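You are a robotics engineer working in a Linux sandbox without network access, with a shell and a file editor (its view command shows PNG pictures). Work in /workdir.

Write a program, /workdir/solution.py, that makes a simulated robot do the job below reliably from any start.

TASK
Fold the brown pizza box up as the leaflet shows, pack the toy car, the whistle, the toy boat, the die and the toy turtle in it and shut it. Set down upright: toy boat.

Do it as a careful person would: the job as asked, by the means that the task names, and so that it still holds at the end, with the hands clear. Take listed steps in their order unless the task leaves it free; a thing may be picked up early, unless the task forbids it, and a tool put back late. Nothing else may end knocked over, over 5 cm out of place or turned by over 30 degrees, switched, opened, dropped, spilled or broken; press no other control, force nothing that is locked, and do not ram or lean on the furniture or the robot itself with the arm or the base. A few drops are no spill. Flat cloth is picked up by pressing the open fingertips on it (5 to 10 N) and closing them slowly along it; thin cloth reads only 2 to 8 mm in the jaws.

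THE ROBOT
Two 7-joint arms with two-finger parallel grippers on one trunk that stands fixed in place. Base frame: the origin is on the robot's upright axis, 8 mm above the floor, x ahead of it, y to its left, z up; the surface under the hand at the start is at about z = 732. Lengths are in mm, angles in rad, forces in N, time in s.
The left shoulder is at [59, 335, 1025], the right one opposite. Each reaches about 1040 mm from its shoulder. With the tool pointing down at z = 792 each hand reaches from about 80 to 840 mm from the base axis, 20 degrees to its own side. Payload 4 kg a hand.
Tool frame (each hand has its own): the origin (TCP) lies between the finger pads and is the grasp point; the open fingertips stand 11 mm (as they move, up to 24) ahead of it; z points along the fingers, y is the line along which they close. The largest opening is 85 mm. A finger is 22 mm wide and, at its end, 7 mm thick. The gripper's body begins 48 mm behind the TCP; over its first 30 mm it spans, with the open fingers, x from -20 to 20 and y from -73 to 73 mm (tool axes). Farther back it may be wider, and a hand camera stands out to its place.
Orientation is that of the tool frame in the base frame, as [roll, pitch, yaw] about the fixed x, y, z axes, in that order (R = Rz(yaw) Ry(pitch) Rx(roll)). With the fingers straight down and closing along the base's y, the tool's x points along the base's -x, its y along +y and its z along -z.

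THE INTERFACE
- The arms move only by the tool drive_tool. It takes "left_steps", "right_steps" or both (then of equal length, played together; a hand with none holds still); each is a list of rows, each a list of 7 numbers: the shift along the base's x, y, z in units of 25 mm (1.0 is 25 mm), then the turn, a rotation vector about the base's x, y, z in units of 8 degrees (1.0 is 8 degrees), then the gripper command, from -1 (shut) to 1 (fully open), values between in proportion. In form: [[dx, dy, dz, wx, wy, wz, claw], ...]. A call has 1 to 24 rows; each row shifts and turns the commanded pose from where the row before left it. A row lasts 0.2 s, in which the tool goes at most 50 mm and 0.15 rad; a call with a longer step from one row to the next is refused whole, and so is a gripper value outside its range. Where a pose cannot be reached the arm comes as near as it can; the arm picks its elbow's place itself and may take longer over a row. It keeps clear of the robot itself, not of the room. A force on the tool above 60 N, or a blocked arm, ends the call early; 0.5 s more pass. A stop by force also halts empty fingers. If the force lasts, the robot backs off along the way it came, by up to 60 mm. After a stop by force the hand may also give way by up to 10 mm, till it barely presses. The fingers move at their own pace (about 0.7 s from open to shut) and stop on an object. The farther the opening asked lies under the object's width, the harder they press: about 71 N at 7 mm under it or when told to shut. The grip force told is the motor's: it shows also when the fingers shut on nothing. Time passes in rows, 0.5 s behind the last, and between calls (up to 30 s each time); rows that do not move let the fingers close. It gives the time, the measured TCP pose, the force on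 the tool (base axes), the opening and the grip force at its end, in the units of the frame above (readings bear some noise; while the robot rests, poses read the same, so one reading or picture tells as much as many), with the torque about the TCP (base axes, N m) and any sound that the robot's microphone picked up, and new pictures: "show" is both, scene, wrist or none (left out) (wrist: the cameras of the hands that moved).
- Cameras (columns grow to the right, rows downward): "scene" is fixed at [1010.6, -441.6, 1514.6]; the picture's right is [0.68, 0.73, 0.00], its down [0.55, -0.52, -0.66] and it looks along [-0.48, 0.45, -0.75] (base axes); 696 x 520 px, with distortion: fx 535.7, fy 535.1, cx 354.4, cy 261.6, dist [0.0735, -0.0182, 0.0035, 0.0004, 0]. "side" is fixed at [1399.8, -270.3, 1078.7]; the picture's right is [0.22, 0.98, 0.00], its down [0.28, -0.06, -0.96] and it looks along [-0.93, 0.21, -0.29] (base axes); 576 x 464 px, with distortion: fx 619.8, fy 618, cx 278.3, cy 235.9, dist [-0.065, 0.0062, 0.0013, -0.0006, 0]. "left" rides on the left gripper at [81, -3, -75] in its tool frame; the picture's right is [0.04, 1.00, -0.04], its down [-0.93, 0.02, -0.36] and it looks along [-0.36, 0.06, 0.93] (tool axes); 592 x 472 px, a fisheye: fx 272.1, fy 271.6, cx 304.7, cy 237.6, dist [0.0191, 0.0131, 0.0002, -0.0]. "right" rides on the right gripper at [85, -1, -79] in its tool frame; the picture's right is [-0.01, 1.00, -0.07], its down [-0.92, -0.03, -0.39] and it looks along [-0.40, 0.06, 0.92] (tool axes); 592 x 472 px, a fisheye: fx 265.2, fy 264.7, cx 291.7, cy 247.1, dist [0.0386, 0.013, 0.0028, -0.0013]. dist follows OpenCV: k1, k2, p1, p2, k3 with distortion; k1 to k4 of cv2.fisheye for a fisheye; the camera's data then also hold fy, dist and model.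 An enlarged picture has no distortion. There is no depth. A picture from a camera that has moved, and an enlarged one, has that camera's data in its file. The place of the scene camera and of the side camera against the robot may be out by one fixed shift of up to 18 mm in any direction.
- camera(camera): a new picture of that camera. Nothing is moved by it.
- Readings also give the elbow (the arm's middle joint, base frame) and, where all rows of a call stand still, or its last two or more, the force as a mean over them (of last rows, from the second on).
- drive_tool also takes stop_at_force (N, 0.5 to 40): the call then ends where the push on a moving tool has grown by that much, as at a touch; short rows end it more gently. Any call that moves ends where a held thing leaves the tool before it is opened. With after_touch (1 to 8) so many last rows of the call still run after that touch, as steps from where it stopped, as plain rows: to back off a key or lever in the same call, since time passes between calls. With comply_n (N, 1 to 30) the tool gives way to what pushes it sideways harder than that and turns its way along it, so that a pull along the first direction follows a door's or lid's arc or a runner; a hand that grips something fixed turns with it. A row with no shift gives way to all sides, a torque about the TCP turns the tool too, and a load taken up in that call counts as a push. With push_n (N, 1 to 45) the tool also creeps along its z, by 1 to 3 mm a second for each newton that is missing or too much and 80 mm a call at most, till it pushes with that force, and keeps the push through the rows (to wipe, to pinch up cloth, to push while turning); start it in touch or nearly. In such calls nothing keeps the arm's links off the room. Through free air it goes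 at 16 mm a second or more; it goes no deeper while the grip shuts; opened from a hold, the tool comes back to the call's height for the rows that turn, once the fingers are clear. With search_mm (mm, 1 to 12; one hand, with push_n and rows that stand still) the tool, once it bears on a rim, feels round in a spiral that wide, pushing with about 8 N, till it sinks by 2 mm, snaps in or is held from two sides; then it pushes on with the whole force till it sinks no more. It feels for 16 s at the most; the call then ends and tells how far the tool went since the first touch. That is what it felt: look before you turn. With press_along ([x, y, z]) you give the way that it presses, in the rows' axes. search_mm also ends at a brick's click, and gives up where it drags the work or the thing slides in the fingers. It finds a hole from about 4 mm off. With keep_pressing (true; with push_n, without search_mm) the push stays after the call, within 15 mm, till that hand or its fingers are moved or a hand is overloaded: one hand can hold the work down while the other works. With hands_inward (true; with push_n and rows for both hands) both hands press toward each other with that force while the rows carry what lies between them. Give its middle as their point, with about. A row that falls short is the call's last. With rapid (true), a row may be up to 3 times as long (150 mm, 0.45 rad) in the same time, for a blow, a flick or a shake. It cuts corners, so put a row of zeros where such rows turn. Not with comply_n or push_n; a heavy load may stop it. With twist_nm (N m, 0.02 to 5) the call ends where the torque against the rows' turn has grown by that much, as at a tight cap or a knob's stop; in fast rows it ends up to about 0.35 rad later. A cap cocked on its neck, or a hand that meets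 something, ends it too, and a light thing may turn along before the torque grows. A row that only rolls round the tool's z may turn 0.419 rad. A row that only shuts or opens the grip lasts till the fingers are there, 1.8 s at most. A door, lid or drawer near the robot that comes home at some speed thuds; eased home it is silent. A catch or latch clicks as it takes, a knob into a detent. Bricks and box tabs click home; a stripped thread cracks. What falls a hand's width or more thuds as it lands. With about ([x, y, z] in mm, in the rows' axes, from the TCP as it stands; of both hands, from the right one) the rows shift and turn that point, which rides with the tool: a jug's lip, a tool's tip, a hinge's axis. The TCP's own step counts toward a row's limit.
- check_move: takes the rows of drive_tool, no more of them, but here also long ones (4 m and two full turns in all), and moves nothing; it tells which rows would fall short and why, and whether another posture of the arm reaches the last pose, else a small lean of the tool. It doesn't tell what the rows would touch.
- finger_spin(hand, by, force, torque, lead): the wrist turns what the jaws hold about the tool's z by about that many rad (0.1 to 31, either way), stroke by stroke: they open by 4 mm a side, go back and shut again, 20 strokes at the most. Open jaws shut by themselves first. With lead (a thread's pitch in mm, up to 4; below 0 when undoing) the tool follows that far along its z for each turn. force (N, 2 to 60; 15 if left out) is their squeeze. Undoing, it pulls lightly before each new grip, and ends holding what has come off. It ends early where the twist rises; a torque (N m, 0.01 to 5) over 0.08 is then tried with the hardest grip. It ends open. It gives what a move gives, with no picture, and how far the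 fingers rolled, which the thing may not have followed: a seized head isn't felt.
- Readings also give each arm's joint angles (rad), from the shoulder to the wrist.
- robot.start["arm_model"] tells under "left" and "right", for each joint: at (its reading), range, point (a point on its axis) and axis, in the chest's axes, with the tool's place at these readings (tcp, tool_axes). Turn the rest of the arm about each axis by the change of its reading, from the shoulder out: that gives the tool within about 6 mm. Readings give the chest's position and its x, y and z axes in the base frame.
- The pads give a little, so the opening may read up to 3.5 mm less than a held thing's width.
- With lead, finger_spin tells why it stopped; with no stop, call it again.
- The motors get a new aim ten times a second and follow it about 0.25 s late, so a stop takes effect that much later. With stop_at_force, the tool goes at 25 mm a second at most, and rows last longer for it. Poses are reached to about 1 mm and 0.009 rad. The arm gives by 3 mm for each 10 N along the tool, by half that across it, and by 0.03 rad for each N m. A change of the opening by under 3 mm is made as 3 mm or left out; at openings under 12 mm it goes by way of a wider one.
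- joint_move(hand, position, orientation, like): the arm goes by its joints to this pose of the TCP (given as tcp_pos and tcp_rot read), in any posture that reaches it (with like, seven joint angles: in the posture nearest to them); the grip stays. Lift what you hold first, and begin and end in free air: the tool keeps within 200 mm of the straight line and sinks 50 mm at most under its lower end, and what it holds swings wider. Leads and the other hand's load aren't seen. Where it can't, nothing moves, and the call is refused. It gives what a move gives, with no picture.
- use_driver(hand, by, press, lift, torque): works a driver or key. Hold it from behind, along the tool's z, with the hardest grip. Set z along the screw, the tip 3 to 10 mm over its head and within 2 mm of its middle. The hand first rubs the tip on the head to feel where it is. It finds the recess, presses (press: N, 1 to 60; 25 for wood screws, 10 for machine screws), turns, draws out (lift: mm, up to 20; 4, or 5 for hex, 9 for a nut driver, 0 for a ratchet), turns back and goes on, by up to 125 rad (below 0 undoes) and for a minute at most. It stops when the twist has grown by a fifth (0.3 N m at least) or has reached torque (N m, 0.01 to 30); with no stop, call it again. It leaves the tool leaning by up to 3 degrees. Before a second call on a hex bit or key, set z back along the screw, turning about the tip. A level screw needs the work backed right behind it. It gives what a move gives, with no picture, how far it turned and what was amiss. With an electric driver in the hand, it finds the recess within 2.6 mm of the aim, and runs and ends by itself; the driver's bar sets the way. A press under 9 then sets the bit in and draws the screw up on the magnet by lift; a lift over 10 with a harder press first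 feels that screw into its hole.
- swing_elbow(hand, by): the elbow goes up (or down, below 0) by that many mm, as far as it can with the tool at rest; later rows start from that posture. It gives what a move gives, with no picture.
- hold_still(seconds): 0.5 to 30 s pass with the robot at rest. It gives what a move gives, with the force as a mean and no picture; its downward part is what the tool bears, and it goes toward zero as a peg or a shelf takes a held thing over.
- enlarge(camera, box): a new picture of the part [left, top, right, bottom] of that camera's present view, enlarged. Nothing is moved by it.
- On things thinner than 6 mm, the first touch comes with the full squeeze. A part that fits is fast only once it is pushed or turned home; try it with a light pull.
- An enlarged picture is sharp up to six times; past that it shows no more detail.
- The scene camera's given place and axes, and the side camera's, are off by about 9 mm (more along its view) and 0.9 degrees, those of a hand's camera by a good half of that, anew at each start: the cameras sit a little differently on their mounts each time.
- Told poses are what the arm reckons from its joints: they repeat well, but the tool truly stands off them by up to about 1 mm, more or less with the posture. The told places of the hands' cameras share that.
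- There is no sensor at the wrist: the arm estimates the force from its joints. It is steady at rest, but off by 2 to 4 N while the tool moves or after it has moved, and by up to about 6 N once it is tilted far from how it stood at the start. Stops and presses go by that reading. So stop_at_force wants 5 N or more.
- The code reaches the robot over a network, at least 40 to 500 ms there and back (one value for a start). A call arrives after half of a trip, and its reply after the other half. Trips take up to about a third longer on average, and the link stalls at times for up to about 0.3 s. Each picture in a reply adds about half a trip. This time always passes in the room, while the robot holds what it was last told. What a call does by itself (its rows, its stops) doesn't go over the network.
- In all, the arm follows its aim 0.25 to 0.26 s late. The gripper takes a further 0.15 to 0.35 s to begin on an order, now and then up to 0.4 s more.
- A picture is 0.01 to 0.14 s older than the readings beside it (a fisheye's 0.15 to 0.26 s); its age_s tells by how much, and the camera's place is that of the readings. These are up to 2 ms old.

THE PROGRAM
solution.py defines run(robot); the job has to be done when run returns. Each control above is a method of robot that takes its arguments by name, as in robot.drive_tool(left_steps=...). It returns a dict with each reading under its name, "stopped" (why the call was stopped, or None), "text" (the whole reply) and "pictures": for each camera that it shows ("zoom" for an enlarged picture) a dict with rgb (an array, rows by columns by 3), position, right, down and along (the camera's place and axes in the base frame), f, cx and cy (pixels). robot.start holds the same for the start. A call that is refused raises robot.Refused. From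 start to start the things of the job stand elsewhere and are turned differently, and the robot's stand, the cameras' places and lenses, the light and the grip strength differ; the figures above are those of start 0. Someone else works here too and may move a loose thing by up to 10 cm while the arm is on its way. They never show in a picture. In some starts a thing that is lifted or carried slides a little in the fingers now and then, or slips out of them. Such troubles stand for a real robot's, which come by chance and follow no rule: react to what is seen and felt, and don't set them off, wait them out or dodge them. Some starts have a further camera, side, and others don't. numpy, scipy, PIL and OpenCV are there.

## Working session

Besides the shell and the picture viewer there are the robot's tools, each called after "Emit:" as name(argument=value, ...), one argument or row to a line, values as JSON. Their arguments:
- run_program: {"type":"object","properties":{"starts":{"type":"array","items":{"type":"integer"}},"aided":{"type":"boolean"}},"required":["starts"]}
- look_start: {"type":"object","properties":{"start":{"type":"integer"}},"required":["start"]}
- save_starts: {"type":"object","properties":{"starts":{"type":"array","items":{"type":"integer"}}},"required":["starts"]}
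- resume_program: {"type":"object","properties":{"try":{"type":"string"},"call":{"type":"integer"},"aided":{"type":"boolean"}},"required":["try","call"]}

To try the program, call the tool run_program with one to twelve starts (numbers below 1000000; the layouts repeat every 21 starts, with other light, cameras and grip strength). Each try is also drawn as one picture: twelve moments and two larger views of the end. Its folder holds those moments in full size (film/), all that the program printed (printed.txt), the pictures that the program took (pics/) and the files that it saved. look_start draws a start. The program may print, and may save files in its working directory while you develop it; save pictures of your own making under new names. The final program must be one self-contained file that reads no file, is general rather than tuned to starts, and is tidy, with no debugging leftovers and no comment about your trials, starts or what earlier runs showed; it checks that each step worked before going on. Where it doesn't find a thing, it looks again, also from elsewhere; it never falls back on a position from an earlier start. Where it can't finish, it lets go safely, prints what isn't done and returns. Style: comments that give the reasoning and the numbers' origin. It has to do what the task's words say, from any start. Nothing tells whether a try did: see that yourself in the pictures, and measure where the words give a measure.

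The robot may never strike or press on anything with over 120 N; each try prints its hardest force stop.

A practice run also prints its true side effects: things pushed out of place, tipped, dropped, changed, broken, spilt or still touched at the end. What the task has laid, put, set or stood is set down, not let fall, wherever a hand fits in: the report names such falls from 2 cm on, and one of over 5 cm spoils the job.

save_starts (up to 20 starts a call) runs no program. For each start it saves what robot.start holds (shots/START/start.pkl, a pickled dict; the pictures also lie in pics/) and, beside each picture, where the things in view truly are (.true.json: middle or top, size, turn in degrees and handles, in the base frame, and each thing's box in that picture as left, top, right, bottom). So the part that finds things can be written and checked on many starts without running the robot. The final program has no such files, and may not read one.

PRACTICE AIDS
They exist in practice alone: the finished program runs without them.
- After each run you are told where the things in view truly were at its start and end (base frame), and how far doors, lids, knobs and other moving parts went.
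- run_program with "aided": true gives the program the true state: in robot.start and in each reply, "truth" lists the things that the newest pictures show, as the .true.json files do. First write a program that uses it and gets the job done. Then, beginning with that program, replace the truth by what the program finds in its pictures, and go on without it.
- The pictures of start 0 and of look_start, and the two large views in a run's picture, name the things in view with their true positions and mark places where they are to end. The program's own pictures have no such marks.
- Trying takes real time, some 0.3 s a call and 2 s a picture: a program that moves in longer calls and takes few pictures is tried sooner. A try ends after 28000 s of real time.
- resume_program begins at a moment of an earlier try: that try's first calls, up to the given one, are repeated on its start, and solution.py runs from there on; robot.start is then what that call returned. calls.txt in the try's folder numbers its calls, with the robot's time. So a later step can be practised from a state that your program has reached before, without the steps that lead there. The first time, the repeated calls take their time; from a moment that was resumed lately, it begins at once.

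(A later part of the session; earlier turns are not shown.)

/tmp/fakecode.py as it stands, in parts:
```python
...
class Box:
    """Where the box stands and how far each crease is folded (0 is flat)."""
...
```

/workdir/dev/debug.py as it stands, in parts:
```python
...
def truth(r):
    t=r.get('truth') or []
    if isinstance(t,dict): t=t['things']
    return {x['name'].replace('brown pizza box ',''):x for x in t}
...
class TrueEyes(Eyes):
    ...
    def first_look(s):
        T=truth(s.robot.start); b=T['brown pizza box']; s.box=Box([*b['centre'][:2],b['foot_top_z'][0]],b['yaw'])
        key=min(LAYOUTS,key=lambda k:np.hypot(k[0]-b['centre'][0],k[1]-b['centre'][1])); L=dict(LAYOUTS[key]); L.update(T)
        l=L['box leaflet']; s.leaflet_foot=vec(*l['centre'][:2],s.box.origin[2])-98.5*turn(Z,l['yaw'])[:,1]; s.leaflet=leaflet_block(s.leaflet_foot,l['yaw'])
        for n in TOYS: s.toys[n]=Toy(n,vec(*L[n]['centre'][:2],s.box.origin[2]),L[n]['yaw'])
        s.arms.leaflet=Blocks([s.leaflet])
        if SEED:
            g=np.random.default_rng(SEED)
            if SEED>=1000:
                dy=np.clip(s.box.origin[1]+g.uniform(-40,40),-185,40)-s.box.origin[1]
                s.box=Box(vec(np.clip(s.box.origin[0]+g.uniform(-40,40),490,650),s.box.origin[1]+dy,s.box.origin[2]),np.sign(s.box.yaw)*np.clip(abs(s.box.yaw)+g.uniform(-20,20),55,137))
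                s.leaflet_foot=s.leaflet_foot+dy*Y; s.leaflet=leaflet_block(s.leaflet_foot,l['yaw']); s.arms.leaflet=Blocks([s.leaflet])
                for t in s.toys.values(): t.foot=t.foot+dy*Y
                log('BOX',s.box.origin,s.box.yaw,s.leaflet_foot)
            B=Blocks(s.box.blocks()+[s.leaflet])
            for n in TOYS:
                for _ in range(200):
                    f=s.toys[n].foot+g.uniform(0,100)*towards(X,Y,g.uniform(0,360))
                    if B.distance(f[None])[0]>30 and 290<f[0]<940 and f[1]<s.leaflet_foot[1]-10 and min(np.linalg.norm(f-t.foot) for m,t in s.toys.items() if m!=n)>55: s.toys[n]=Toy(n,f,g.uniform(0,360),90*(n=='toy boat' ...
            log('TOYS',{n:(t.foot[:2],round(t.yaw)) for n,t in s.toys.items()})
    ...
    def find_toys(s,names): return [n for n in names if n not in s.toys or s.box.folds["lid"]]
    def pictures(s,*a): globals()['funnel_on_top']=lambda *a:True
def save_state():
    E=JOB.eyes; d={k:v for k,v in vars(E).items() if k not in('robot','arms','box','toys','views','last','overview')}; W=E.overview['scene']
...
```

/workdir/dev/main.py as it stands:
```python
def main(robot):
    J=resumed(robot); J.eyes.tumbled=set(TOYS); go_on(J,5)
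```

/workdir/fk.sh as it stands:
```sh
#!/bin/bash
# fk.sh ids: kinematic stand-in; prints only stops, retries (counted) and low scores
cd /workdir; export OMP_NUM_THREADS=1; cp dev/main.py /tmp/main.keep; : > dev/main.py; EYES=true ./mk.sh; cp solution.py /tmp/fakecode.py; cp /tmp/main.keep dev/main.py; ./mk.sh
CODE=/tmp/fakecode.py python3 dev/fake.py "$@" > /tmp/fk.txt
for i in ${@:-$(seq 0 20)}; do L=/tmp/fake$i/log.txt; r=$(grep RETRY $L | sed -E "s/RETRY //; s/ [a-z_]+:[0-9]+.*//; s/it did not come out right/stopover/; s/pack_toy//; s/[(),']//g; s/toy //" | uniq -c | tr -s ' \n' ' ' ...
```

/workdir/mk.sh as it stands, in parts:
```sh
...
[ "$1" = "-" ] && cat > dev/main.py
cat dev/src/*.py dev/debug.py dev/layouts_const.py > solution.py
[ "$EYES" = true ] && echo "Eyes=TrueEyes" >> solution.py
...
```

```bash
cd /workdir; sed -n 140,210p dev/src/e_job.py; sed -n 736,1062p dev/src/e_job.py
```

```text
                why = str(trouble)
                log('RETRY', step.__name__, how, why, trace(trouble))  #DEV
        raise Failed(why)

    def fold(self, name, usual, least, step, *how):
        """Repeat a step till a crease, left alone, rests at the least angle or more. After two
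        looks and a second go, the 5 degrees by which the measure may be off are let pass."""
        limits = itertools.chain([least, least], itertools.repeat(least - 5))

        def done():
            self.eyes.look({name: usual})
            return self.box.folds[name] >= next(limits)

        self.repeat(done, step, *how)

    # --- Finding the work ---------------------------------------------------------------

    def survey(self):
        """Find blank, leaflet and toys, and learn how the cameras sit on their mounts: a hand
        turned half round sees the blank off by as much the other way."""
        arms, eyes = self.arms, self.eyes
        if self.again and not arms.leaflet:
            arms.shift('right', vec(0, -60, 40))
        eyes.first_look()
        for hand in HANDS:
            arms.shift(hand, Z * max(0, self.box.origin[2] + 320 - arms.tip(hand)[2]))
        self.park('left')
        eyes.keep_view('scene')
        side, out = self.own_side('right')
        for way in (-1, 1):
            self.hover('right', self.box(-way * side * 55, 20, 190) + way * 40 * self.near(), [way * out])
            eyes.keep_view('right')
        eyes.calibrate()
        self.hover('right', self.box(0, 0, 26), [out])
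        if not arms.shift('right', -44 * Z, 4, stop_at_force=6):
            raise Failed('the table is not where the pictures show it')
        table = arms.tip('right')[2] - CARD
        self.draw_back('right')
        self.stand_aside('right')
        self.hover('left', self.box(-side * 50, 0, 190) + 50 * self.near(), [-out])
        eyes.keep_view('left')
        eyes.calibrate(table)

    def look_down(self, x=0):
        self.park('left')
        self.hover('right', self.box.origin + (x, 45, 230), [-Y, X])

    def missing(self, names):
        """Look for toys, if need be also from above the box and beyond its ends. Gives those that
        do not show."""
        missing = self.eyes.find_toys(names)
        for x in (0, 150, -150):
            if missing:
                self.look_down(x)
                missing = self.eyes.find_toys(missing)
        for name in missing:
            self.eyes.toys.pop(name, None)
        return missing

    def find_toy(self, name):
        if self.missing([name]):
            raise Failed(f'the {name} is not to be seen')

    def find_work(self):
        self.repeat(lambda: self.eyes.calibrated, self.survey)
        for name in TOYS:
            if name not in self.eyes.toys:
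                self.find_toy(name)

    # --- Sides and ears -----------------------------------------------------------------

        self.let_go('left')

    # --- Packing ------------------------------------------------------------------------

    def grasps(self, hand, toy):
        """Routes that take a toy, each with how awkward it is, the least first. The hand leans
        about the line it closes along, so the pads stay flat on the toy. Where that does not bring
        it within reach, the toy is taken askew, by its ends, or with a little lean to the side. A
        hold with which it cannot be set down in the box counts as 40 degrees more of lean. Holds
        that right a capsized boat come before all others, and lean about as far as they will after."""
        home = unit((self.arms.chains[hand].shoulder - toy.foot) * (1, 1, 0))
        things = self.things(toy.name)
        # Unless the pads lie on the middle of the whistle's round barrel, they squeeze it out.
        middle = toy.foot - 9 * (toy.name == 'whistle') * turn(Z, toy.yaw)[:, 0]
        choices = itertools.product((0, 10, -10, 20, -20, 28, -28, 36, -36, 44, -44), (0, 20, -20),
                                    (1, 0), (0, 7, 14), (0, 1), (1, -1))

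        def awkward(lean, skew, across, sideways, indirect, _):
            if toy.capsized and not (indirect or across):
                return abs(abs(lean) - 31) + abs(skew) + 3 * sideways - 200
            return abs(lean) + abs(skew) + 3 * sideways + 55 * (toy.size[across] > toy.size[1]) + 40 * indirect

        for cost, lean, skew, across, sideways, indirect, camera in sorted((awkward(*c), *c) for c in choices):
            closing = turn(Z, toy.yaw + skew)[:, across]
            closing = closing * np.sign(closing @ home)
            along = np.cross(Z, closing)
            axes = leaned(leaned(upright(camera * along), along, lean), closing, sideways)
            width, foot = toy.size[across], (middle if across else toy.foot) + 9 * axes[:, 2] * (1, 1, 0)
            # The fingers' lowest corner stays 1.5 mm up, as the turtle is widest near the table.
            astride, grip = ((foot + Z * (1.5 + abs(axes[2, :2]) @ (FINGER, opening / 2 + 4)), axes, opening)
                             for opening in (width + 18 + abs(skew) / 3, width))
            above = shifted(astride, 35 * Z - 35 * axes[:, 2])
            if self.arms.fits(hand, [above, astride], things) and (
                    indirect or any(self.settings(hand, toy.gripped(axes), grip, self.goals))):
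                yield cost, [[above], [shifted(astride, -18 * axes[:, 2]), astride], [grip],
                             [shifted(grip, 12 * Z), opened(above, width)]]

    def places(self, toy):
        """The toy at each place that is free for it in the box. Long toys go in the corners and
        the die between them. The corners lie 12 mm inside the wings and the back wall, and 15 mm
        behind the flap, which is bent inwards as it goes in."""
        box = self.box
        others = [(box.local(other.foot)[:2], other.half_extent(box.yaw))
                  for other in self.eyes.toys.values() if other.name != toy.name]
        spins = [wrapped(box.yaw + quarter - toy.yaw) for quarter in (0, 90, 180, 270)]
        cells = ([(0, 0), (0, 1), (0, -1), (1, 0), (-1, 0), (0.5, 0), (-0.5, 0)] if toy.name == 'die'
                 else list(itertools.product((1, -1), (1, -1))))
        for reach, spin in itertools.product(((64, 61), (54, 61), (64, 53), (44, 61)), sorted(spins, key=abs)):
            half = toy.half_extent(box.yaw - spin)
            for cell in cells:
                place = vec(0, 7) + cell * (reach - half)
                if all((abs(place - at) - half - extent).max() > 5 for at, extent in others):
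                    yield Toy(toy.name, box(*place, CARD), toy.yaw + spin, toy.roll)

    def stopovers(self, toy):
        """The toy at free places near the box, where it can be taken better. The table surely
        reaches from the box to the toy and to the leaflet."""
        others = Blocks(self.box.blocks() + [other.block() for other in self.eyes.toys.values()])
        spins = (45, 90, 0) if toy.capsized else (0, 45, -45)
        for end, part in itertools.product((toy.foot, self.eyes.leaflet_foot), np.arange(0.3, 0.9, 0.05)):
            foot = self.box.origin + part * (end - self.box.origin)
            if others.distance(foot + np.outer((10, 60, 110), Z)).min() > 55:
                yield from (Toy(toy.name, foot, toy.yaw + spin, toy.roll) for spin in spins)

    def goals(self, toy):
        """Where a toy is to go next. A capsized boat is first rolled back on the table: held by bow
        and stern, with the hand leaning over from one side to the other. It settles on its flat
        bottom from 50 degrees, so the last 28 are left to it; that keeps the camera off the table."""
        if not toy.capsized:
            return self.places(toy)
        return (Toy(toy.name, there.foot, there.yaw, toy.roll - 62 * np.sign(toy.roll))
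                for there in itertools.chain([toy], self.stopovers(toy)))

    def settings(self, hand, toy, grip, places):
        """Routes that set a held toy down at these places, with neither finger under it."""
        things = self.things(toy.name)
        for goal in places(toy):
            about = goal.axes @ toy.axes.T
            there = goal.middle + 0.5 * Z + about @ (grip[0] - toy.middle), about @ grip[1], grip[2]
            free = opened(there, grip[2] + 9)
            if abs(free[1][2, 1]) < 0.3 and self.arms.fits(hand, [shifted(free, 62 * Z), free], things):
                yield [[shifted(there, 62 * Z)], [shifted(there, 12 * Z)], [there], [free, shifted(free, 62 * Z)]]

    def uncovering(self, name):
        """A yaw of the box at which its lid is out of a toy's way. One that does not show may lie under it."""
        if name not in self.eyes.toys:
            return 140 if self.place.yaw == 90 else 90
        for yaw in (90, 140, 45):
            x, y, _ = Box(self.place.origin, yaw).local(self.eyes.toys[name].foot)
            if y < HALF or abs(x) > WING + 33:
                break
        return yaw

    def drag_clear(self, hand, toy):
        """Pull a toy that no finger fits beside into the open, with some 8 N on its top."""
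        near = Blocks([self.eyes.leaflet] + self.box.blocks()[1:]
                      + [other.block() for other in self.eyes.toys.values() if other is not toy])
        ends = toy.middle + np.outer((1, -1), toy.axes[:, 0]) * (toy.size[0] - toy.size[1]) / 2
        pull = max((22 * towards(X, Y, angle) for angle in range(0, 360, 15)),
                   key=lambda way: near.distance(ends + way).min() + near.distance(ends + way / 2).min())
        top, home = toy.foot + toy.size[2] * Z, unit((self.arms.chains[hand].shoulder - toy.foot) * (1, 1, 0))

        def route(lean, way, camera, aside):
            axes = leaned(upright(towards(self.box.x, self.box.y, camera)), way, lean)
            low = top + pull * aside + Z * (abs(axes[2, :2]) @ (FINGER, 3))
            return [[(low + 60 * Z, axes, 0), (low + 8 * Z, axes, 0)],
                    [(low + part * pull + z * Z, axes, 0) for part, z in ((0, -5), (1, -5), (1, 8), (1, 60))]]

        choices = itertools.product((0, 15, 30, 42), (unit(pull), home), range(0, 360, 90), (0, 0.25))
        down, drag = self.arms.prepare(hand, itertools.starmap(route, choices), self.things(toy.name), touching=False)
        self.arms.follow(hand, down[1:], step=20)
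        self.arms.follow(hand, drag, step=5, stop_at_force=25)

    def take_toy(self, name):
        """Pick a toy up, with a last look from right above it. Gives the hand, and the toy as it stood."""
        arms = self.arms
        self.find_toy(name)
        for _ in range(3):
            toy = self.eyes.toys[name]
            hand = min(HANDS[::-1], key=lambda either: next(self.grasps(either, toy), [np.inf])[0])
            self.park(OTHER[hand], 120 * (self.box.local(toy.foot)[1] > HALF))   # the lid makes a hand lean far out
            log('   plan grasp', name[-4:], hand, next(self.grasps(hand, toy), [np.inf])[0], 'score 20 cpu 0')  #DEV
            routes = (legs for _, legs in self.grasps(hand, toy))
            try:
                _, down, grip, up = arms.prepare(hand, routes, self.things(name), touching=False)
            except NoWay:
                self.drag_clear(hand, toy)
                raise
            if self.eyes.find_toys([name]):
                raise Failed(f'the {name} is gone')
            if toy.shift_to(self.eyes.toys[name]) < 5:
                break
        if arms.follow(hand, down, step=15, stop_at_force=12):
            raise Failed(f'a finger has met something beside the {name}')
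        self.pinch(hand, 8, 58, 'the ' + name, grip[0])
        del self.eyes.toys[name]
        self.holds[hand] = name, (arms.tip(hand), arms.pose(hand)[1], arms.opening(hand))
        arms.follow(hand, up, step=20, carrying=True)
        return hand, toy.gripped(arms.pose(hand)[1])

    def pack_toy(self, name):
        if self.again:
            self.eyes.tumbled.add(name)
        self.stand_box(self.uncovering(name))
        arms, (hand, toy) = self.arms, self.take_toy(name)
        grip = self.holds[hand][1]

        def carry(places):
            return arms.prepare(hand, self.settings(hand, toy, grip, places), self.things(),
                                touching=False, carrying=True)

        try:
            _, low, there, away = self.approach(carry, self.goals)
        except NoWay:
            _, low, there, away = carry(self.stopovers)
        if arms.opening(hand) < 4:
            raise Failed(f'the {name} has slipped out')
        arms.follow(hand, low, step=20, carrying=True)
        arms.follow(hand, there, step=4, carrying=True)
        del self.holds[hand]
        arms.grip(hand, away[0][2])
        arms.follow(hand, away[1:], step=20)
        self.eyes.toys[name] = toy.carried(grip, there[0])

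    def lies_right(self, toy):
        """Whether a toy is in the box, clear of where wings and flap go in, and the boat upright."""
        reach = abs(self.box.local(toy.foot)[:2] - (0, 7)) + toy.half_extent(self.box.yaw)
        log('   packed', toy.name, reach)  #DEV
        if (reach > (74, 72)).any() or toy.capsized:
            return False
        return toy.name != 'toy boat' or funnel_on_top(toy, self.eyes.pictures(toy.foot, 130), self.box)

    def unpacked(self, names):
        self.eyes.look()
        missing = self.missing(names)
        return [name for name in names if name in missing or not self.lies_right(self.eyes.toys[name])]

    def pack(self, name):
        self.repeat(lambda: not self.unpacked([name]), self.pack_toy, name)

    def pack_or_put_off(self, name):
        """A toy that has another one in its way is left till the others are in."""
        try:
            self.pack(name)
        except self.troubles:
            self.clear_hands()

    def finish_packing(self):
        """Pack what has been put off, or nudged when another toy was set down."""
        self.stand_box()
        self.look_down()
        for name in self.unpacked(TOYS):
            self.pack(name)

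    # --- Shutting -----------------------------------------------------------------------

    def back_up(self, hand):
        """Stand the open fingers behind the back wall: the push on the flap would slide the box."""
        box = self.box

        def route(lean, camera):
            axes = leaned(upright(camera * box.y), box.y, lean)
            down = (self.own_side(hand)[0] * 110, 170, 110), (0, 150, 70), (0, 112, 20)
            return [[(box(*tip), axes, 70) for tip in down], [(box(0, 93, 20), axes, 70)]]

        down, against = self.start(hand, route, (15, 22), (1, -1))
        self.arms.follow(hand, down[1:])
        self.arms.follow(hand, against, step=6)

    def tuck_lid(self):
        """Swing the lid over and tuck its flap in.

        The left hand holds the front wall by its end till the right one has the lid between a
        finger on its top and a finger on the flap: under one finger alone, the box shoots off.
        The flap rests some 20 degrees open and would land on the front wall, so that second
        finger bends it inwards while it goes in. Fingers draw back as they open, so they open
        only when the flap is well in, and no farther than frees it.
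        """
        arms, hand = self.arms, 'right'
        if self.box.folds['back'] > 70:
            return self.press_lid()
        for either in HANDS if self.again else ():
            self.square_wing(either)
        self.let_go('left')
        self.stand_box()
        self.park(hand)
        self.hold_front('left', 52, (40, 34))
        self.eyes.look()
        box, (side, out) = self.box, self.own_side(hand)

        def on_lid(x, slope, reach, above=1.5):
            c, s = cos_sin(slope)
            return box(side * x, HALF - reach * c + above * s, 1.5 + WALL + reach * s + above * c)

        def route(lean, camera):
            def spanning(slope, span):
                axes = coming_from(towards(np.cross(unit(span), box.x), out, 20), camera * out)
                return on_lid(10, slope, 92) + span / 2 - FINGER * camera * axes[:, 0], axes, np.linalg.norm(span)

            def astride(slope, flap, opening=None):
                c, s = cos_sin(flap)
                span = on_lid(0, slope, LID + 20 * c + 1.5 * s, 1.5 * c - 20 * s) - on_lid(0, slope, 92)
                return spanning(slope, unit(span) * opening if opening else span)

            def pressing(slope, opening):
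                """The second finger stays 5 mm above the front wall."""
                rise = (box(0, 0, 50) - on_lid(0, slope, 92))[2]
                return spanning(slope, rise * Z - opening * box.y)

            pusher = leaned(upright(camera * out), out, lean)
            up = [(box(side * 70, HALF + 135 * c + 9, 1.5 + 135 * s - 20 * c), pusher, 0)
                  for c, s in map(cos_sin, np.linspace(28, 90, 7))]
            over = [(on_lid(70, slope, 92, 10), pusher, 0) for slope in np.linspace(80, 25, 7)]
            return [[shifted(up[0], 50 * out + 40 * Z), shifted(up[0], 40 * out)] + up + over[:3],
                    over[3:] + [astride(30, 0, 1), astride(30, 0, 84), astride(30, 60, 84), astride(30, 74)],
                    [astride(slope, 74) for slope in (24, 18)],
                    [astride(18, flap) for flap in (80, 90, 100, 114)],
                    [astride(slope, 114) for slope in (15, 12, 10)] + [pressing(5, 58)],
                    [pressing(slope, 68) for slope in (3, 0, -1.5)]]

        def catches(way, step):
            """A lid that goes freely takes under 6 N."""
            return arms.follow(hand, way, step, stop_at_force=15)

        up, over, lower, *tuck = self.start(hand, route, (45, 35), (-1, 1), crowded=True)
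        arms.follow(hand, up[1:], step=15)
        box.folds.update(back=90, lid=72)
        if not catches(over, 7):
            self.let_go('left')
            if not catches(lower, 6):
                self.back_up('left')
                self.pressed_home = not any(catches(way, 3) for way in tuck)
                arms.shift('left', 20 * box.y, step=10)
                arms.shift('left', 70 * Z + 30 * box.y)
            self.park('left')
        self.leave_lid()

    def press_lid(self):
        """Press a lid home that stands ajar."""
        self.hover('right', self.box(0, -40, 100), [self.own_side('right')[1]])
        self.arms.shift('right', -59 * Z, 5, stop_at_force=15)
        self.pressed_home = self.box.local(self.arms.tip('right'))[2] < 48
        self.leave_lid()

    def leave_lid(self):
        """Only friction holds the lid against its crease, so that is given time to relax. The hand
        then slides off sideways: it would be caught by a lid that springs up under it."""
        if self.pressed_home:
            self.arms.wait(30)
        self.arms.shift('right', 10 * Z, step=2)
        self.arms.shift('right', 10 * Z + 170 * self.own_side('right')[1], step=15)
        self.park('right')

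    def is_shut(self):
        """A lid whose flap has missed its way springs open, and shows the toys. Its last few
        degrees are better felt than seen."""
        if not self.box.folds['lid']:
            return False
        self.box.folds.update(back=50, lid=46)
        if len(self.eyes.find_toys(TOYS)) > 2:
            self.box.folds.update(back=87, lid=94, flap=85)
        self.eyes.look({'lid': self.box.folds['lid']})
        return self.pressed_home and self.box.folds['back'] + self.box.folds['lid'] > 174

    def shut(self):
        self.repeat(self.is_shut, self.tuck_lid)


def run(robot):
    job = Job(robot)
    steps = [('finding the box and the toys', job.find_work),
             ('folding the sides up', job.fold_sides),
             ('folding the ears in', job.fold_ears),
             ('locking the front wall', job.fold_front),
             ('folding back wall, flap and wings', job.fold_lid),
             *((f'packing the {name}', job.pack_or_put_off, name) for name in TOYS),
             ('getting every toy into the box', job.finish_packing),
             ('shutting the lid', job.shut)]
    for number, (_, step, *how) in enumerate(steps):
        if number < FIRST: continue  #DEV
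        try:
            step(*how)
        except job.troubles as trouble:
            print(f'Stopped, as {trouble}. Not done:', '; '.join(what for what, *_ in steps[number:]))
            with contextlib.suppress(*job.troubles):
                job.clear_hands()
            return
```

```bash
cd /workdir; python3 - <<'E'
s=open('dev/debug.py').read()
s=s.replace("""    def pictures(s,*a): globals()['funnel_on_top']=lambda *a:True
""","""    def pictures(s,*a): pass
""").replace("""        T=truth(s.robot.start); b=T['brown pizza box']; s.box=Box(""","""        globals()['funnel_on_top']=lambda *a:True
        T=truth(s.robot.start); b=T['brown pizza box']; s.box=Box(""")
open('dev/debug.py','w').write(s)
E
./fk.sh; ./fk.sh $(seq 500 520)
```

```text
12 STOP: 6 tuck_lid the right hand has no clear way | 
500: 2 boat stopover | 501: 1 boat stopover | 502: 1 boat stopover | 503: 2 boat stopover | 504: 1 boat stopover | 505: 1 boat stopover | 506: 1 boat stopover | 507: 3 boat stopover | 508: 1 boat stopover | 509: 2 boat stopover | 510: 2 boat stopover | 511: 2 boat stopover | 512: 1 boat stopover | 513: 2 boat stopover | 514: 2 boat stopover | 515: 1 boat stopover | 516: 1 boat stopover | 517: 2 boat stopover | 518: 1 boat stopover | 519 STOP: 12 boat the right hand has no clear way | 520: 1 boat stopover | 
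```

```bash
cd /workdir; grep -n -B12 -A8 -m1 "plan FAILED tuck" /tmp/fake12/log.txt | cut -c1-230; grep "why" /tmp/fake12/log.txt | tail -8 | cut -c1-230
```

```text
260-   plan hover<look_down right score 12 rank 7 rows 12 swing 0 cpu 0.3
261-   packed toy car [54. 61.]
262-   packed whistle [44. 61.]
263-   packed toy boat [54. 61.]
264-   packed die [12. 12.]
265-   packed toy turtle [54. 61.]
266-  [230] hover<park r [-330.   126.8  250. ] err [ 0.  0. -0.] F [ 0.  0. 30.] oF [ 0.  0. 30.] g 0 [ 0.1  0.3  0.7  1.6  2.9 -1.3  2.2]
267-   plan hover<park right score 12 rank 8 rows 10 swing 0 cpu 0.2
268-  [231] hold_front<tuck_lid l [ 52. -78.  80.] err [0. 0. 0.] F [ 0.  0. 30.] oF [ 0.  0. 30.] g 36.0 [ 0.1  1.1 -0.6  1.  -0.2  0.8 -1.8]
269-   plan hold_front<tuck_lid left score 20 rank 1 rows 12 swing 0 cpu 0.0
270-  [232] hold_front<tuck_lid l [ 52. -78.  30.] err [0. 0. 0.] F [ 0.  0. 30.] oF [ 0.  0. 30.] g 36.0 [ 0.1  1.2 -0.6  1.1 -0.2  0.7 -1.7]
271-  [233] pinch<hold_front l [ 52. -78.  30.] err [0. 0. 0.] F [ 0.  0. 30.] oF [ 0.  0. 30.] g 0 [ 0.1  1.2 -0.6  1.1 -0.2  0.7 -1.7]
272:   plan FAILED tuck_lid<shut right the right hand has no clear way
273-       why 3 work  /36 travel  /7 arm j5=11@0 j7=20@25 /43
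274-       why 3 work  /36 travel  /7 arm j5=11@0 j7=20@25 /43
275-RETRY tuck_lid () the right hand has no clear way tuck_lid:2119
276-  [234] draw_back<let_go l [ 52. -78.  30.] err [0. 0. 0.] F [ 0.  0. 30.] oF [ 0.  0. 30.] g 12.0 [ 0.1  1.2 -0.6  1.1 -0.2  0.7 -1.7]
277-  [235] draw_back<let_go l [ 97.  -78.   83.6] err [0. 0. 0.] F [ 0.  0. 30.] oF [ 0.  0. 30.] g 12.0 [ 0.   1.1 -0.6  1.1 -0.2  0.8 -1.7]
278-  [236] hover<park r [-330.   126.8  250. ] err [ 0.  0. -0.] F [ 0.  0. 30.] oF [ 0.  0. 30.] g 0 [ 0.1  0.3  0.7  1.6  2.9 -1.3  2.2]
279-   plan hover<park right score 12 rank 8 rows 1 swing 0 cpu 0.1
280-  [237] hover<park l [360.  176.8 320. ] err [-0. -0.  0.] F [ 0.  0. 30.] oF [ 0.  0. 30.] g 0 [ 0.   0.1 -0.4  1.6  0.1  1.4 -2. ]
       why 3 work  /36 travel  /7 arm j5=11@0 j7=18@25 /43
       why 2 work  /36 travel  /25 arm oth7/6=9@56 j5=17@0 /61
       why 0 work  /37 travel  /25 arm oth7/6=9@57 j5=17@0 /62
       why 3 work  /36 travel  /7 arm j5=11@0 j7=18@25 /43
       why 3 work  /36 travel  /7 arm j5=11@0 j7=18@25 /43
       why 2 work  /36 travel  /25 arm oth7/6=9@56 j5=17@0 /61
       why 0 work  /37 travel  /25 arm oth7/6=9@57 j5=17@0 /62
why STOPPED
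```

```bash
cd /workdir; cat dev/src/c_arms.py
```

```text
# ---------------------------------------------------------------------------------------
# The arms. A pose is (point between the fingertips, tool axes, opening).

DOWN = np.diag([-1.0, 1, -1])   # the tool's axes with the fingers straight down

# Balls that cover gripper, camera and wrist (tool x, y, z, radius), and balls that cover
# the arm (weights of shoulder, elbow and wrist, radius).
HAND_BALLS = vec((0, 40, -55, 32), (0, -40, -55, 32), (0, 0, -95, 46), (0, 0, -145, 48),
                 (0, 0, -195, 48), (0, 0, -250, 55), (-50, 0, -135, 36), (85, 0, -85, 28),
                 (55, 25, -150, 28), (55, -25, -150, 28))
ARM_BALLS = vec((0, 0, 1, 62), (0, .2, .8, 52), (0, .4, .6, 48), (0, .6, .4, 50),
                (0, .8, .2, 55), (.25, .75, 0, 60), (.5, .5, 0, 55), (0, 1, 0, 72))
RADII = np.r_[HAND_BALLS[:, 3], ARM_BALLS[:, 3]]
WRIST = 309   # from the TCP back to the middle of the wrist

# A route's margin is its least gap in mm, or its least way to a joint's limit in 0.01 rad.
# The arm model is good to about 6 mm; more than 20 is not worth searching for.
LEAST_MARGIN, GOOD_MARGIN = 4, 20


def tip_ahead(opening):
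    """How far the fingertips stand ahead of the TCP: they swing on links 57 mm long."""
    return np.sqrt(57.15 ** 2 - (opening / 2 - 5.3) ** 2) - 32.8


def upright(camera):
    """Tool axes with the fingers down and the camera on the given side."""
    return np.stack([camera, np.cross(camera, Z), -Z], axis=1)


def leaned(axes, way, degrees):
    """These tool axes with the hand's body leaned over that way."""
    return turn(np.cross(Z, way), degrees) @ axes


def coming_from(back, camera):
    """Tool axes with the hand's body that way from the tips, and the camera near that side."""
    x = unit(camera - back * (camera @ back))
    return np.stack([x, np.cross(x, back), -back], axis=1)


def tilt_and_yaw(axes):
    normal = np.cross(axes[:, 2], Z)
    sine = np.linalg.norm(normal)
    tilt = normal / max(sine, 1e-9) * np.arctan2(sine, -axes[2, 2])
    level = Rotation.from_rotvec(-tilt).as_matrix() @ axes @ DOWN
    return tilt, heading(level[:, 0])


def shifted(pose, shift):
    return pose[0] + shift, pose[1], pose[2]


def opened(pose, opening):
    return pose[0], pose[1], opening


def rows_along(start, way, step=40, turn_step=0.14, long_way=False):
    """Cut a way into rows of (TCP, axes, opening). Tilt and yaw are blended apart, so a hand
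    that turns round never leans more than at either end."""
    rows = []
    for (tip0, axes0, gap0), (tip1, axes1, gap1) in zip([start] + way, way):
        (tilt0, yaw0), (tilt1, yaw1) = tilt_and_yaw(axes0), tilt_and_yaw(axes1)
        spin = wrapped(yaw1 - yaw0)
        if long_way and abs(spin) > 1:
            spin -= 360 * np.sign(spin)
        angle = (1.05 * np.hypot(np.linalg.norm(tilt1 - tilt0), np.radians(spin))
                 + 0.3 * np.linalg.norm(np.cross(tilt0, tilt1)))
        count = int(max(1, np.ceil(np.linalg.norm(tip1 - tip0) / step - 1e-6),
                        np.ceil(angle / turn_step)))
        for part in np.arange(1, count + 1) / count:
            axes = (Rotation.from_rotvec(tilt0 + (tilt1 - tilt0) * part).as_matrix()
                    @ turn(Z, yaw0 + spin * part) @ DOWN)
            gap = gap0 + (gap1 - gap0) * part
            rows.append((tip0 + (tip1 - tip0) * part - axes[:, 2] * tip_ahead(gap), axes, gap))
    return rows


def finger_points(opening):
    """Points along the gripper's edges, in the tool frame. The pads are 38 long, 22 wide and
    7.5 thick; behind them the links spread to the gripper's body."""
    back = np.arange(0, 105, 8)
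    wide = np.interp(back, (38, 48), (11, 19))
    outer = opening / 2 + np.interp(back, (32, 48, 72, 100), (7.5, 22, 48 - opening / 4, 63 - opening / 2.6))
    return np.vstack([np.stack([x * wide, y * across, tip_ahead(opening) - back], axis=1)
                      for x in (1, -1) for y in (1, -1)
                      for across in (outer, np.full(len(back), opening / 2))])


class Chain:
    """One arm's joints, to try a route out before the arm goes along it."""

    def __init__(self, model, chest, chest_axes):
        to_base = np.array(chest_axes)
        self.rest, self.limits = np.array(model['at']), np.array(model['range'])
        self.points = model['point'] @ to_base + chest
        self.spins = np.array([unit(axis) for axis in model['axis'] @ to_base])
        self.crosses = [np.cross(np.eye(3), spin) for spin in self.spins]
        self.tcp, self.tool = model['tcp'] @ to_base + chest, (model['tool_axes'] @ to_base).T
        self.shoulder = self.points[1]

    def forward(self, joints):
        """TCP, tool axes, and each joint's point and axis."""
        axes, shift = np.eye(3), np.zeros(3)
        points, spins = np.empty((7, 3)), np.empty((7, 3))
        for i, (angle, cross) in enumerate(zip(joints - self.rest, self.crosses)):
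            points[i], spins[i] = axes @ self.points[i] + shift, axes @ self.spins[i]
            axes = axes + axes @ (np.sin(angle) * cross + (1 - np.cos(angle)) * cross @ cross)
            shift = points[i] - axes @ self.points[i]
        return axes @ self.tcp + shift, axes @ self.tool, points, spins

    def step(self, joints, tcp, tool):
        """The joints after a row, and their margin. The robot moves them as little as it can."""
        for _ in range(3):
            at, axes, points, spins = self.forward(joints)
            jacobian = np.vstack([np.cross(spins, at - points).T / 1000, spins.T])
            miss = np.r_[(tcp - at) / 1000, Rotation.from_matrix(tool @ axes.T).as_rotvec()]
            joints = joints + jacobian.T @ np.linalg.solve(
                jacobian @ jacobian.T + 1e-4 * np.eye(6), miss)
            if np.linalg.norm(miss) < 0.01:
                break
        if np.linalg.norm(miss[:3]) > 0.02:
            return joints, -100
        return joints, 100 * min(min(joints - self.limits[:, 0]), min(self.limits[:, 1] - joints))

    def swing(self, joints, third):
        """Postures, 0.35 rad apart, that swing the elbow round with the tool at rest till the
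        third joint reads so much. None if a limit is in the way."""
        tcp, tool = self.forward(joints)[:2]
        postures = [joints]
        for _ in range(80):
            if abs(joints[2] - third) < 0.03:
                return postures[1:] + ([] if joints is postures[-1] else [joints])
            push = np.clip(2 * (third - joints[2]), -0.3, 0.3)
            joints, margin = self.step(joints + push * np.eye(7)[2], tcp, tool)
            if margin < 3:
                break
            if abs(joints - postures[-1]).max() > 0.35:
                postures.append(joints)
        return None

    def balls(self, joints):
        tcp, tool, points, _ = self.forward(joints)
        return np.vstack([tcp + HAND_BALLS[:, :3] @ tool.T, ARM_BALLS[:, :3] @ points[[1, 3, 5]]])


class Arms:
    """Moves the hands. Rows count from the commanded pose, which lies deeper than the measured
    one while a hand presses, so that pose is kept here."""

    def __init__(self, robot):
        self.robot, self.reading, self.clicks = robot, robot.start, 0
        self.chains = {hand: Chain(robot.start['arm_model'][hand], robot.start['chest position'],
                                   robot.start['chest axes']) for hand in HANDS}
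        self.told = {hand: (*self.measured(hand), min(85, self.opening(hand))) for hand in HANDS}
        self.leaflet, self.knocked = None, False
        self.left_needs = None   # a y that the right elbow is to stay right of, for the left arm's sake

    def take(self, reply):
        self.reading = reply
        self.clicks += sum(line.count('click') for line in reply['text'].split('\n')
                           if line.startswith('heard'))

    def measured(self, hand):
        return (vec(*self.reading[hand + '_tcp_pos']),
                Rotation.from_euler('xyz', self.reading[hand + '_tcp_rot']).as_matrix())

    def opening(self, hand):
        return self.reading[hand + '_opening']

    def joints(self, hand):
        return vec(*self.reading[hand + '_joint angles'])

    def force(self, hand):
        return vec(*self.reading[hand + '_contact_force'])

    def tip(self, hand):
        tcp, axes = self.measured(hand)
        return tcp + axes[:, 2] * tip_ahead(self.opening(hand))

    def pose(self, hand):
        tcp, axes, opening = self.told[hand]
        return tcp + axes[:, 2] * tip_ahead(opening), axes, opening

    def balls(self, hand):
        return self.chains[hand].balls(self.joints(hand))

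    def wait(self, seconds):
        self.take(self.robot.hold_still(seconds=seconds))

    def steps(self, hand, rows, carrying=False):
        """Rows as drive_tool wants them, none longer than it allows. A hand that carries is told
        to shut, whatever opening its poses have."""
        steps = []
        for tcp, axes, opening in rows:
            was_at, was_turned, _ = self.told[hand]
            shift, spin = tcp - was_at, Rotation.from_matrix(axes @ was_turned.T).as_rotvec()
            shift = shift / max(1, np.linalg.norm(shift) / 49.5)
            spin = spin / max(1, np.linalg.norm(spin) / 0.148)
            steps.append(np.r_[shift / 25, np.degrees(spin) / 8,
                               -1 if carrying else np.clip(opening / 42.5 - 1, -1, 1)].tolist())
            self.told[hand] = (was_at + shift, Rotation.from_rotvec(spin).as_matrix() @ was_turned,
                               opening)
        return steps

    def play(self, hand, rows, carrying=False, **feel):
        """Go through the rows. Returns whether a touch that was asked for ended them."""
        other, press = OTHER[hand], None
        while rows:
            steps = {hand + '_steps': self.steps(hand, rows[:24], carrying)}
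            if press:
                steps[other + '_steps'] = self.steps(other, [press] * len(rows[:24]))
            self.take(self.robot.drive_tool(**steps, **feel))
            why, text = self.reading['stopped'], self.reading['text']
            if 'out of reach' in text or 'leant' in text:
                why = 'it cannot get there'
            if not why:
                rows, press = rows[24:], None
                continue
            # Any stop takes both hands' commanded poses back to where they are.
            press = self.told[other]
            self.told = {h: (*self.measured(h), self.told[h][2]) for h in HANDS}
            if feel and 'force' in why:
                return True
            self.knocked |= 'left the tool' not in why
            if carrying or 'left the tool' not in why:
                raise Failed(f'the {hand} hand was stopped: {why}')
            # Card that was only pushed has left the fingers: go on, with the other's press.
            rows = rows[max(1, int(re.search(r'row (\d+)', text).group(1)) - 1):]
        return False

    def follow(self, hand, way, step=40, **how):
        return self.play(hand, rows_along(self.pose(hand), list(way), step), **how)

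    def shift(self, hand, shift, step=40, **how):
        return self.follow(hand, [shifted(self.pose(hand), shift)], step, **how)

    def grip(self, hand, opening):
        """Move the fingers with their tips staying level, and give the opening they get to."""
        self.follow(hand, [opened(self.pose(hand), opening)] * 2)
        return self.opening(hand)

    def change_posture(self, hand, joints):
        tcp, axes, _ = self.told[hand]
        self.take(self.robot.joint_move(hand=hand, position=tcp.tolist(), like=joints.tolist(),
                                        orientation=Rotation.from_matrix(axes).as_euler('xyz').tolist()))

    def unwind(self, hand):
        """An arm may have its first joint turned far round and the third one back by as much, and
        would soon meet a limit. With the upper arm near upright, undoing that hardly moves the hand."""
        joints = self.joints(hand)
        if abs(joints[0]) > 1.7:
            for part in np.linspace(0.125, 1, 8):
                posture = joints - part * vec(joints[2], 2 * joints[1], joints[2], 0, 0, 0, 0)
                self.told[hand] = *self.chains[hand].forward(posture)[:2], self.told[hand][2]
                self.change_posture(hand, posture)

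    def hand_margin(self, hand, rows, things, carrying=False):
        """The part of the margin that needs no joints. Arm straight and arm folded, the wrist
        is 735 and 243 from the shoulder. Things on the table are known better than the arm's
        shape, so a gap to them counts 2.5 times. Likewise the fingers may go some 20 nearer to the
        leaflet's foot than to its top. A toy that is carried reaches 26 from the tips."""
        margin = GOOD_MARGIN
        for tcp, axes, opening in rows:
            reach = np.linalg.norm(tcp - WRIST * axes[:, 2] - self.chains[hand].shoulder)
            balls, radii = tcp + HAND_BALLS[:, :3] @ axes.T, HAND_BALLS[:, 3]
            fingers = tcp + finger_points(opening) @ axes.T
            margin = min(margin, 735 - reach, reach - 243, *(self.leaflet.distance(balls) - radii),
                         self.leaflet.distance(fingers).min() - (tcp[2] - self.leaflet.middles[0, 2]) / 12)
            if things:
                margin = min(margin, 2.5 * things.distance(fingers).min(),
                             2.5 * (things.distance(balls) - radii)[2:].min())
            if carrying:
                margin = min(margin, 2.5 * (things.distance(tcp[None] + 24 * axes[:, 2])[0] - 26))
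            if margin < LEAST_MARGIN:
                break
        return margin

    def fits(self, hand, poses, things):
        rows = [(tip - axes[:, 2] * tip_ahead(opening), axes, opening) for tip, axes, opening in poses]
        return self.hand_margin(hand, rows, None) > 15 and self.hand_margin(hand, rows, things) > 7

    def arm_margin(self, hand, joints, rows, floor):
        """The margin of the joints, to the other arm and to the leaflet. The elbow is kept above
        the shoulder, where there is no furniture. Gives up under the floor."""
        chain, others, margin = self.chains[hand], self.balls(OTHER[hand]), GOOD_MARGIN
        for tcp, axes, _ in rows:
            joints, to_limit = chain.step(joints, tcp, axes)
            balls = chain.balls(joints)
            apart = np.linalg.norm(balls[:, None] - others, axis=2) - RADII - RADII[:, None]
            margin = min(margin, to_limit, apart.min(), *(self.leaflet.distance(balls) - RADII),
                         (balls[-1, 2] - chain.shoulder[2] - 25) / 4)
            if margin < floor:
                break
        # For what comes next, the elbow had better not end up hanging over towards the other
        # arm, nor the forearm twisted far round.
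        inwards = unit(np.cross(Z, balls[len(HAND_BALLS)] - chain.shoulder)) * (1 if hand == 'right' else -1)
        hanging, twisted = ((balls[-1] - chain.shoulder) @ inwards - 50) / 40, 6 * (abs(joints[4]) - 1.6)
        if hand == 'right' and self.left_needs is not None:
            hanging = max(hanging, (balls[-1, 1] - self.left_needs) / 3)
        return min(margin, GOOD_MARGIN - max(0, hanging) - max(0, twisted))

    def travels(self, hand, goal, things, carrying):
        """For either way of turning, the best of a straight way to the goal and some that rise at
        their ends, as (rows, margin, cost). A toy is carried as low as can be."""
        ends = self.pose(hand), goal
        low = min(tip[2] for tip, _, _ in ends)
        for long_way in (False, True):
            found = []
            for rises in ((15, 15) if carrying else (), (50, 50), (110, 110), (180, 180), (150, 50), (50, 150)):
                way = [shifted(end, Z * max(0, low + rise - end[0][2])) for end, rise in zip(ends, rises)]
                rows = rows_along(ends[0], way + [goal], long_way=long_way)
                margin = self.hand_margin(hand, rows, things, carrying)
                found.append((rows, margin, 2 * long_way + sum(rises) / 200))
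                if margin >= GOOD_MARGIN:
                    break
            yield max(found, key=lambda travel: travel[1] - travel[2])

    def prepare(self, hand, routes, things, touching=True, carrying=False):
        """Choose among routes, each a list of legs, each a list of poses; go to the first pose of
        the best and return its legs. Earlier routes are preferred. The way there keeps clear of
        the things, and so does a route that is not meant to touch them."""
        chain, joints = self.chains[hand], self.joints(hand)
        swings = [[]] + list(filter(None, (chain.swing(joints, j) for j in (0, .4, -.4, .8, -.8))))
        best, best_score, rank = None, -np.inf, -1
        for legs in routes:
            first, *rest = itertools.chain(*legs)
            work = rows_along(first, [first] + rest, 60 if touching else 15, 0.25)
            work_margin = self.hand_margin(hand, work, None if touching else things)
            if work_margin < LEAST_MARGIN:
                continue
            rank += 1
            dislike = 3 * np.sqrt(rank)
            if GOOD_MARGIN - dislike <= best_score:
                break
            if work_margin - dislike <= best_score:
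                continue
            for (rows, travel_margin, cost), (k, swing) in itertools.product(
                    self.travels(hand, first, things, carrying), enumerate(swings)):
                cost += dislike + k / 3
                floor, margin = max(LEAST_MARGIN, best_score + cost), min(work_margin, travel_margin)
                if margin > floor:
                    margin = min(margin, self.arm_margin(hand, ([joints] + swing)[-1], rows + work, floor))
                if margin > floor:
                    best, best_score = (legs, rows, swing), margin - cost
        if not best:
            raise NoWay(f'the {hand} hand has no clear way')
        legs, rows, swing = best
        for posture in swing:
            self.change_posture(hand, posture)
        self.play(hand, rows, carrying)
        self.score = best_score, rank, len(rows), len(swing)  #DEV
        return legs
```

```bash
cd /workdir; grep -E "\] [a-z_<]+ r |plan " /tmp/fake12/log.txt | sed -E 's/err.*oF \[[^]]*\]//' | awk '/pack_toy|take_toy/{f=1} f' | cut -c1-150 | head -60
```

```text
  [175] take_toy<pack_toy r [134.9 152.5  72.9]  g 46.0 [ 0.3  0.9 -0.8  1.5  0.7  1.3 -0.2]
   plan take_toy<pack_toy right score 18 rank 1 rows 12 swing 0 cpu 0.1
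  [176] take_toy<pack_toy r [129.6 155.6   3.4]  g 46.0 [ 0.3  1.  -0.8  1.5  0.8  1.1 -0.3]
  [177] pinch<take_toy r [129.6 155.6   3. ]  g 0 [ 0.3  1.  -0.8  1.5  0.8  1.1 -0.3]
  [178] take_toy<pack_toy r [134.9 152.5  72.9]  g 28.0 [ 0.3  0.9 -0.8  1.5  0.7  1.3 -0.2]
  [179] carry<pack_toy r [40.  45.6 68.9]  g 28.0 [ 0.1  0.9 -0.6  1.3  0.4  1.2 -0.7]
   plan carry<pack_toy right score 18 rank 1 rows 13 swing 0 cpu 0.1
  [180] pack_toy<pack r [40.  45.6 18.9]  g 28.0 [ 0.1  1.  -0.6  1.3  0.5  1.1 -0.7]
  [181] pack_toy<pack r [40.  45.6  6.9]  g 28.0 [ 0.1  1.  -0.6  1.4  0.5  1.1 -0.7]
  [182] pack_toy<pack r [40.  45.6  6.9]  g 37.0 [ 0.1  1.  -0.6  1.4  0.5  1.1 -0.7]
  [183] pack_toy<pack r [40.  45.6 68.9]  g 37.0 [ 0.1  0.9 -0.6  1.3  0.4  1.2 -0.7]
   plan hover<park left score 20 rank 1 rows 3 swing 0 cpu 0.0
   plan grasp stle right 85 score 20 cpu 0
  [185] take_toy<pack_toy r [ 136.3 -277.9   71.3]  g 69.0 [ 0.4  1.2 -0.3  0.8  0.9  0.8 -0.9]
   plan take_toy<pack_toy right score 16 rank 3 rows 9 swing 0 cpu 0.3
  [186] take_toy<pack_toy r [ 135.9 -298.5    8. ]  g 69.0 [ 0.4  1.3 -0.3  0.6  0.9  0.7 -0.9]
  [187] pinch<take_toy r [ 135.9 -300.5    5.2]  g 0 [ 0.4  1.3 -0.3  0.7  0.9  0.7 -0.9]
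  [188] take_toy<pack_toy r [ 136.3 -277.9   71.3]  g 51.0 [ 0.4  1.2 -0.3  0.8  0.9  0.8 -0.9]
  [189] carry<pack_toy r [ 18.5 -46.8  73.5]  g 51.0 [ 1.   0.8  0.8  2.   1.4 -0.2 -2. ]
   plan carry<pack_toy right score 14 rank 3 rows 9 swing 0 cpu 0.1
  [190] pack_toy<pack r [ 18.5 -46.8  23.5]  g 51.0 [ 1.1  1.   0.9  2.   1.1 -0.4 -1.8]
  [191] pack_toy<pack r [ 18.5 -46.8  11.5]  g 51.0 [ 1.1  1.   0.9  2.   1.  -0.4 -1.8]
  [192] pack_toy<pack r [ 18.5 -46.8  11.5]  g 60.00000000000001 [ 1.1  1.   0.9  2.   1.  -0.4 -1.8]
  [193] pack_toy<pack r [ 18.5 -46.8  73.5]  g 60.00000000000001 [ 1.   0.8  0.8  2.   1.4 -0.2 -2. ]
   plan hover<park left score 20 rank 1 rows 1 swing 0 cpu 0.0
   plan grasp boat right 0 score 20 cpu 0
  [195] take_toy<pack_toy r [203.  -31.2  71.5]  g 43.0 [ 0.7  1.1  0.3  0.8  2.9 -1.3 -0.5]
   plan take_toy<pack_toy right score 12 rank 7 rows 24 swing 0 cpu 0.4
  [196] take_toy<pack_toy r [203.  -31.2   1.5]  g 43.0 [ 0.7  1.1  0.3  0.9  2.8 -1.2 -0.5]
  [197] pinch<take_toy r [203.  -31.2   1.3]  g 0 [ 0.7  1.1  0.3  0.9  2.8 -1.2 -0.5]
  [198] take_toy<pack_toy r [203.  -31.2  71.5]  g 25.0 [ 0.7  1.1  0.3  0.8  2.9 -1.3 -0.5]
  [199] carry<pack_toy r [-41.5  43.5  67. ]  g 25.0 [ 0.5  0.7  0.3  1.7  2.9 -0.8 -0.1]
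   plan carry<pack_toy right score 12 rank 7 rows 9 swing 0 cpu 0.3
  [200] pack_toy<pack r [-41.5  43.5  17. ]  g 25.0 [ 0.4  0.8  0.3  1.7  2.9 -0.7 -0. ]
  [201] pack_toy<pack r [-41.5  43.5   5. ]  g 25.0 [ 0.4  0.8  0.3  1.7  2.8 -0.7 -0. ]
  [202] pack_toy<pack r [-41.5  43.5   5. ]  g 34.0 [ 0.4  0.8  0.3  1.7  2.8 -0.7 -0. ]
  [203] pack_toy<pack r [-41.5  43.5  67. ]  g 34.0 [ 0.5  0.7  0.3  1.7  2.9 -0.8 -0.1]
  [206] hover<park r [-330.   126.8  250. ]  g 0 [ 0.1  0.3  0.6  1.6  3.  -1.3  2.1]
   plan hover<park right score 9 rank 9 rows 12 swing 2 cpu 0.4
   plan grasp die left 44 score 20 cpu 0
   plan take_toy<pack_toy left score 15 rank 4 rows 15 swing 0 cpu 0.2
   plan carry<pack_toy left score 8 rank 3 rows 18 swing 0 cpu 0.1
   plan hover<park left score 17 rank 2 rows 29 swing 0 cpu 0.2
   plan grasp rtle right 0 score 20 cpu 0
  [219] take_toy<pack_toy r [186.  103.8  71.5]  g 48.0 [ 1.1  0.9  0.8  1.4  2.5 -1.1  0.2]
   plan take_toy<pack_toy right score 12 rank 8 rows 14 swing 1 cpu 0.2
  [220] take_toy<pack_toy r [186.  103.8   1.5]  g 48.0 [ 1.1  1.   0.7  1.5  2.4 -1.   0.3]
  [221] pinch<take_toy r [186.  103.8   0.9]  g 0 [ 1.1  1.   0.7  1.5  2.4 -1.   0.3]
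  [222] take_toy<pack_toy r [186.  103.8  71.5]  g 30.0 [ 1.1  0.9  0.8  1.4  2.5 -1.1  0.2]
  [223] carry<pack_toy r [-39. -32.  67.]  g 30.0 [ 0.7  0.9  0.9  1.4  2.4 -1.2  0.3]
   plan carry<pack_toy right score 12 rank 3 rows 9 swing 0 cpu 0.1
  [224] pack_toy<pack r [-39. -32.  17.]  g 30.0 [ 0.7  1.   0.8  1.4  2.4 -1.1  0.3]
  [225] pack_toy<pack r [-39. -32.   5.]  g 30.0 [ 0.7  1.   0.8  1.4  2.3 -1.1  0.3]
  [226] pack_toy<pack r [-39. -32.   5.]  g 39.0 [ 0.7  1.   0.8  1.4  2.3 -1.   0.3]
  [227] pack_toy<pack r [-39. -32.  67.]  g 39.0 [ 0.7  0.9  0.9  1.4  2.4 -1.2  0.3]
   plan hover<park left score 20 rank 1 rows 3 swing 0 cpu 0.0
  [229] hover<look_down r [ 45.   0. 230.]  g 0 [ 0.7  0.7  0.6  1.1  2.8 -1.4  1.4]
   plan hover<look_down right score 12 rank 7 rows 12 swing 0 cpu 0.3
  [230] hover<park r [-330.   126.8  250. ]  g 0 [ 0.1  0.3  0.7  1.6  2.9 -1.3  2.2]
   plan hover<park right score 12 rank 8 rows 10 swing 0 cpu 0.2
```

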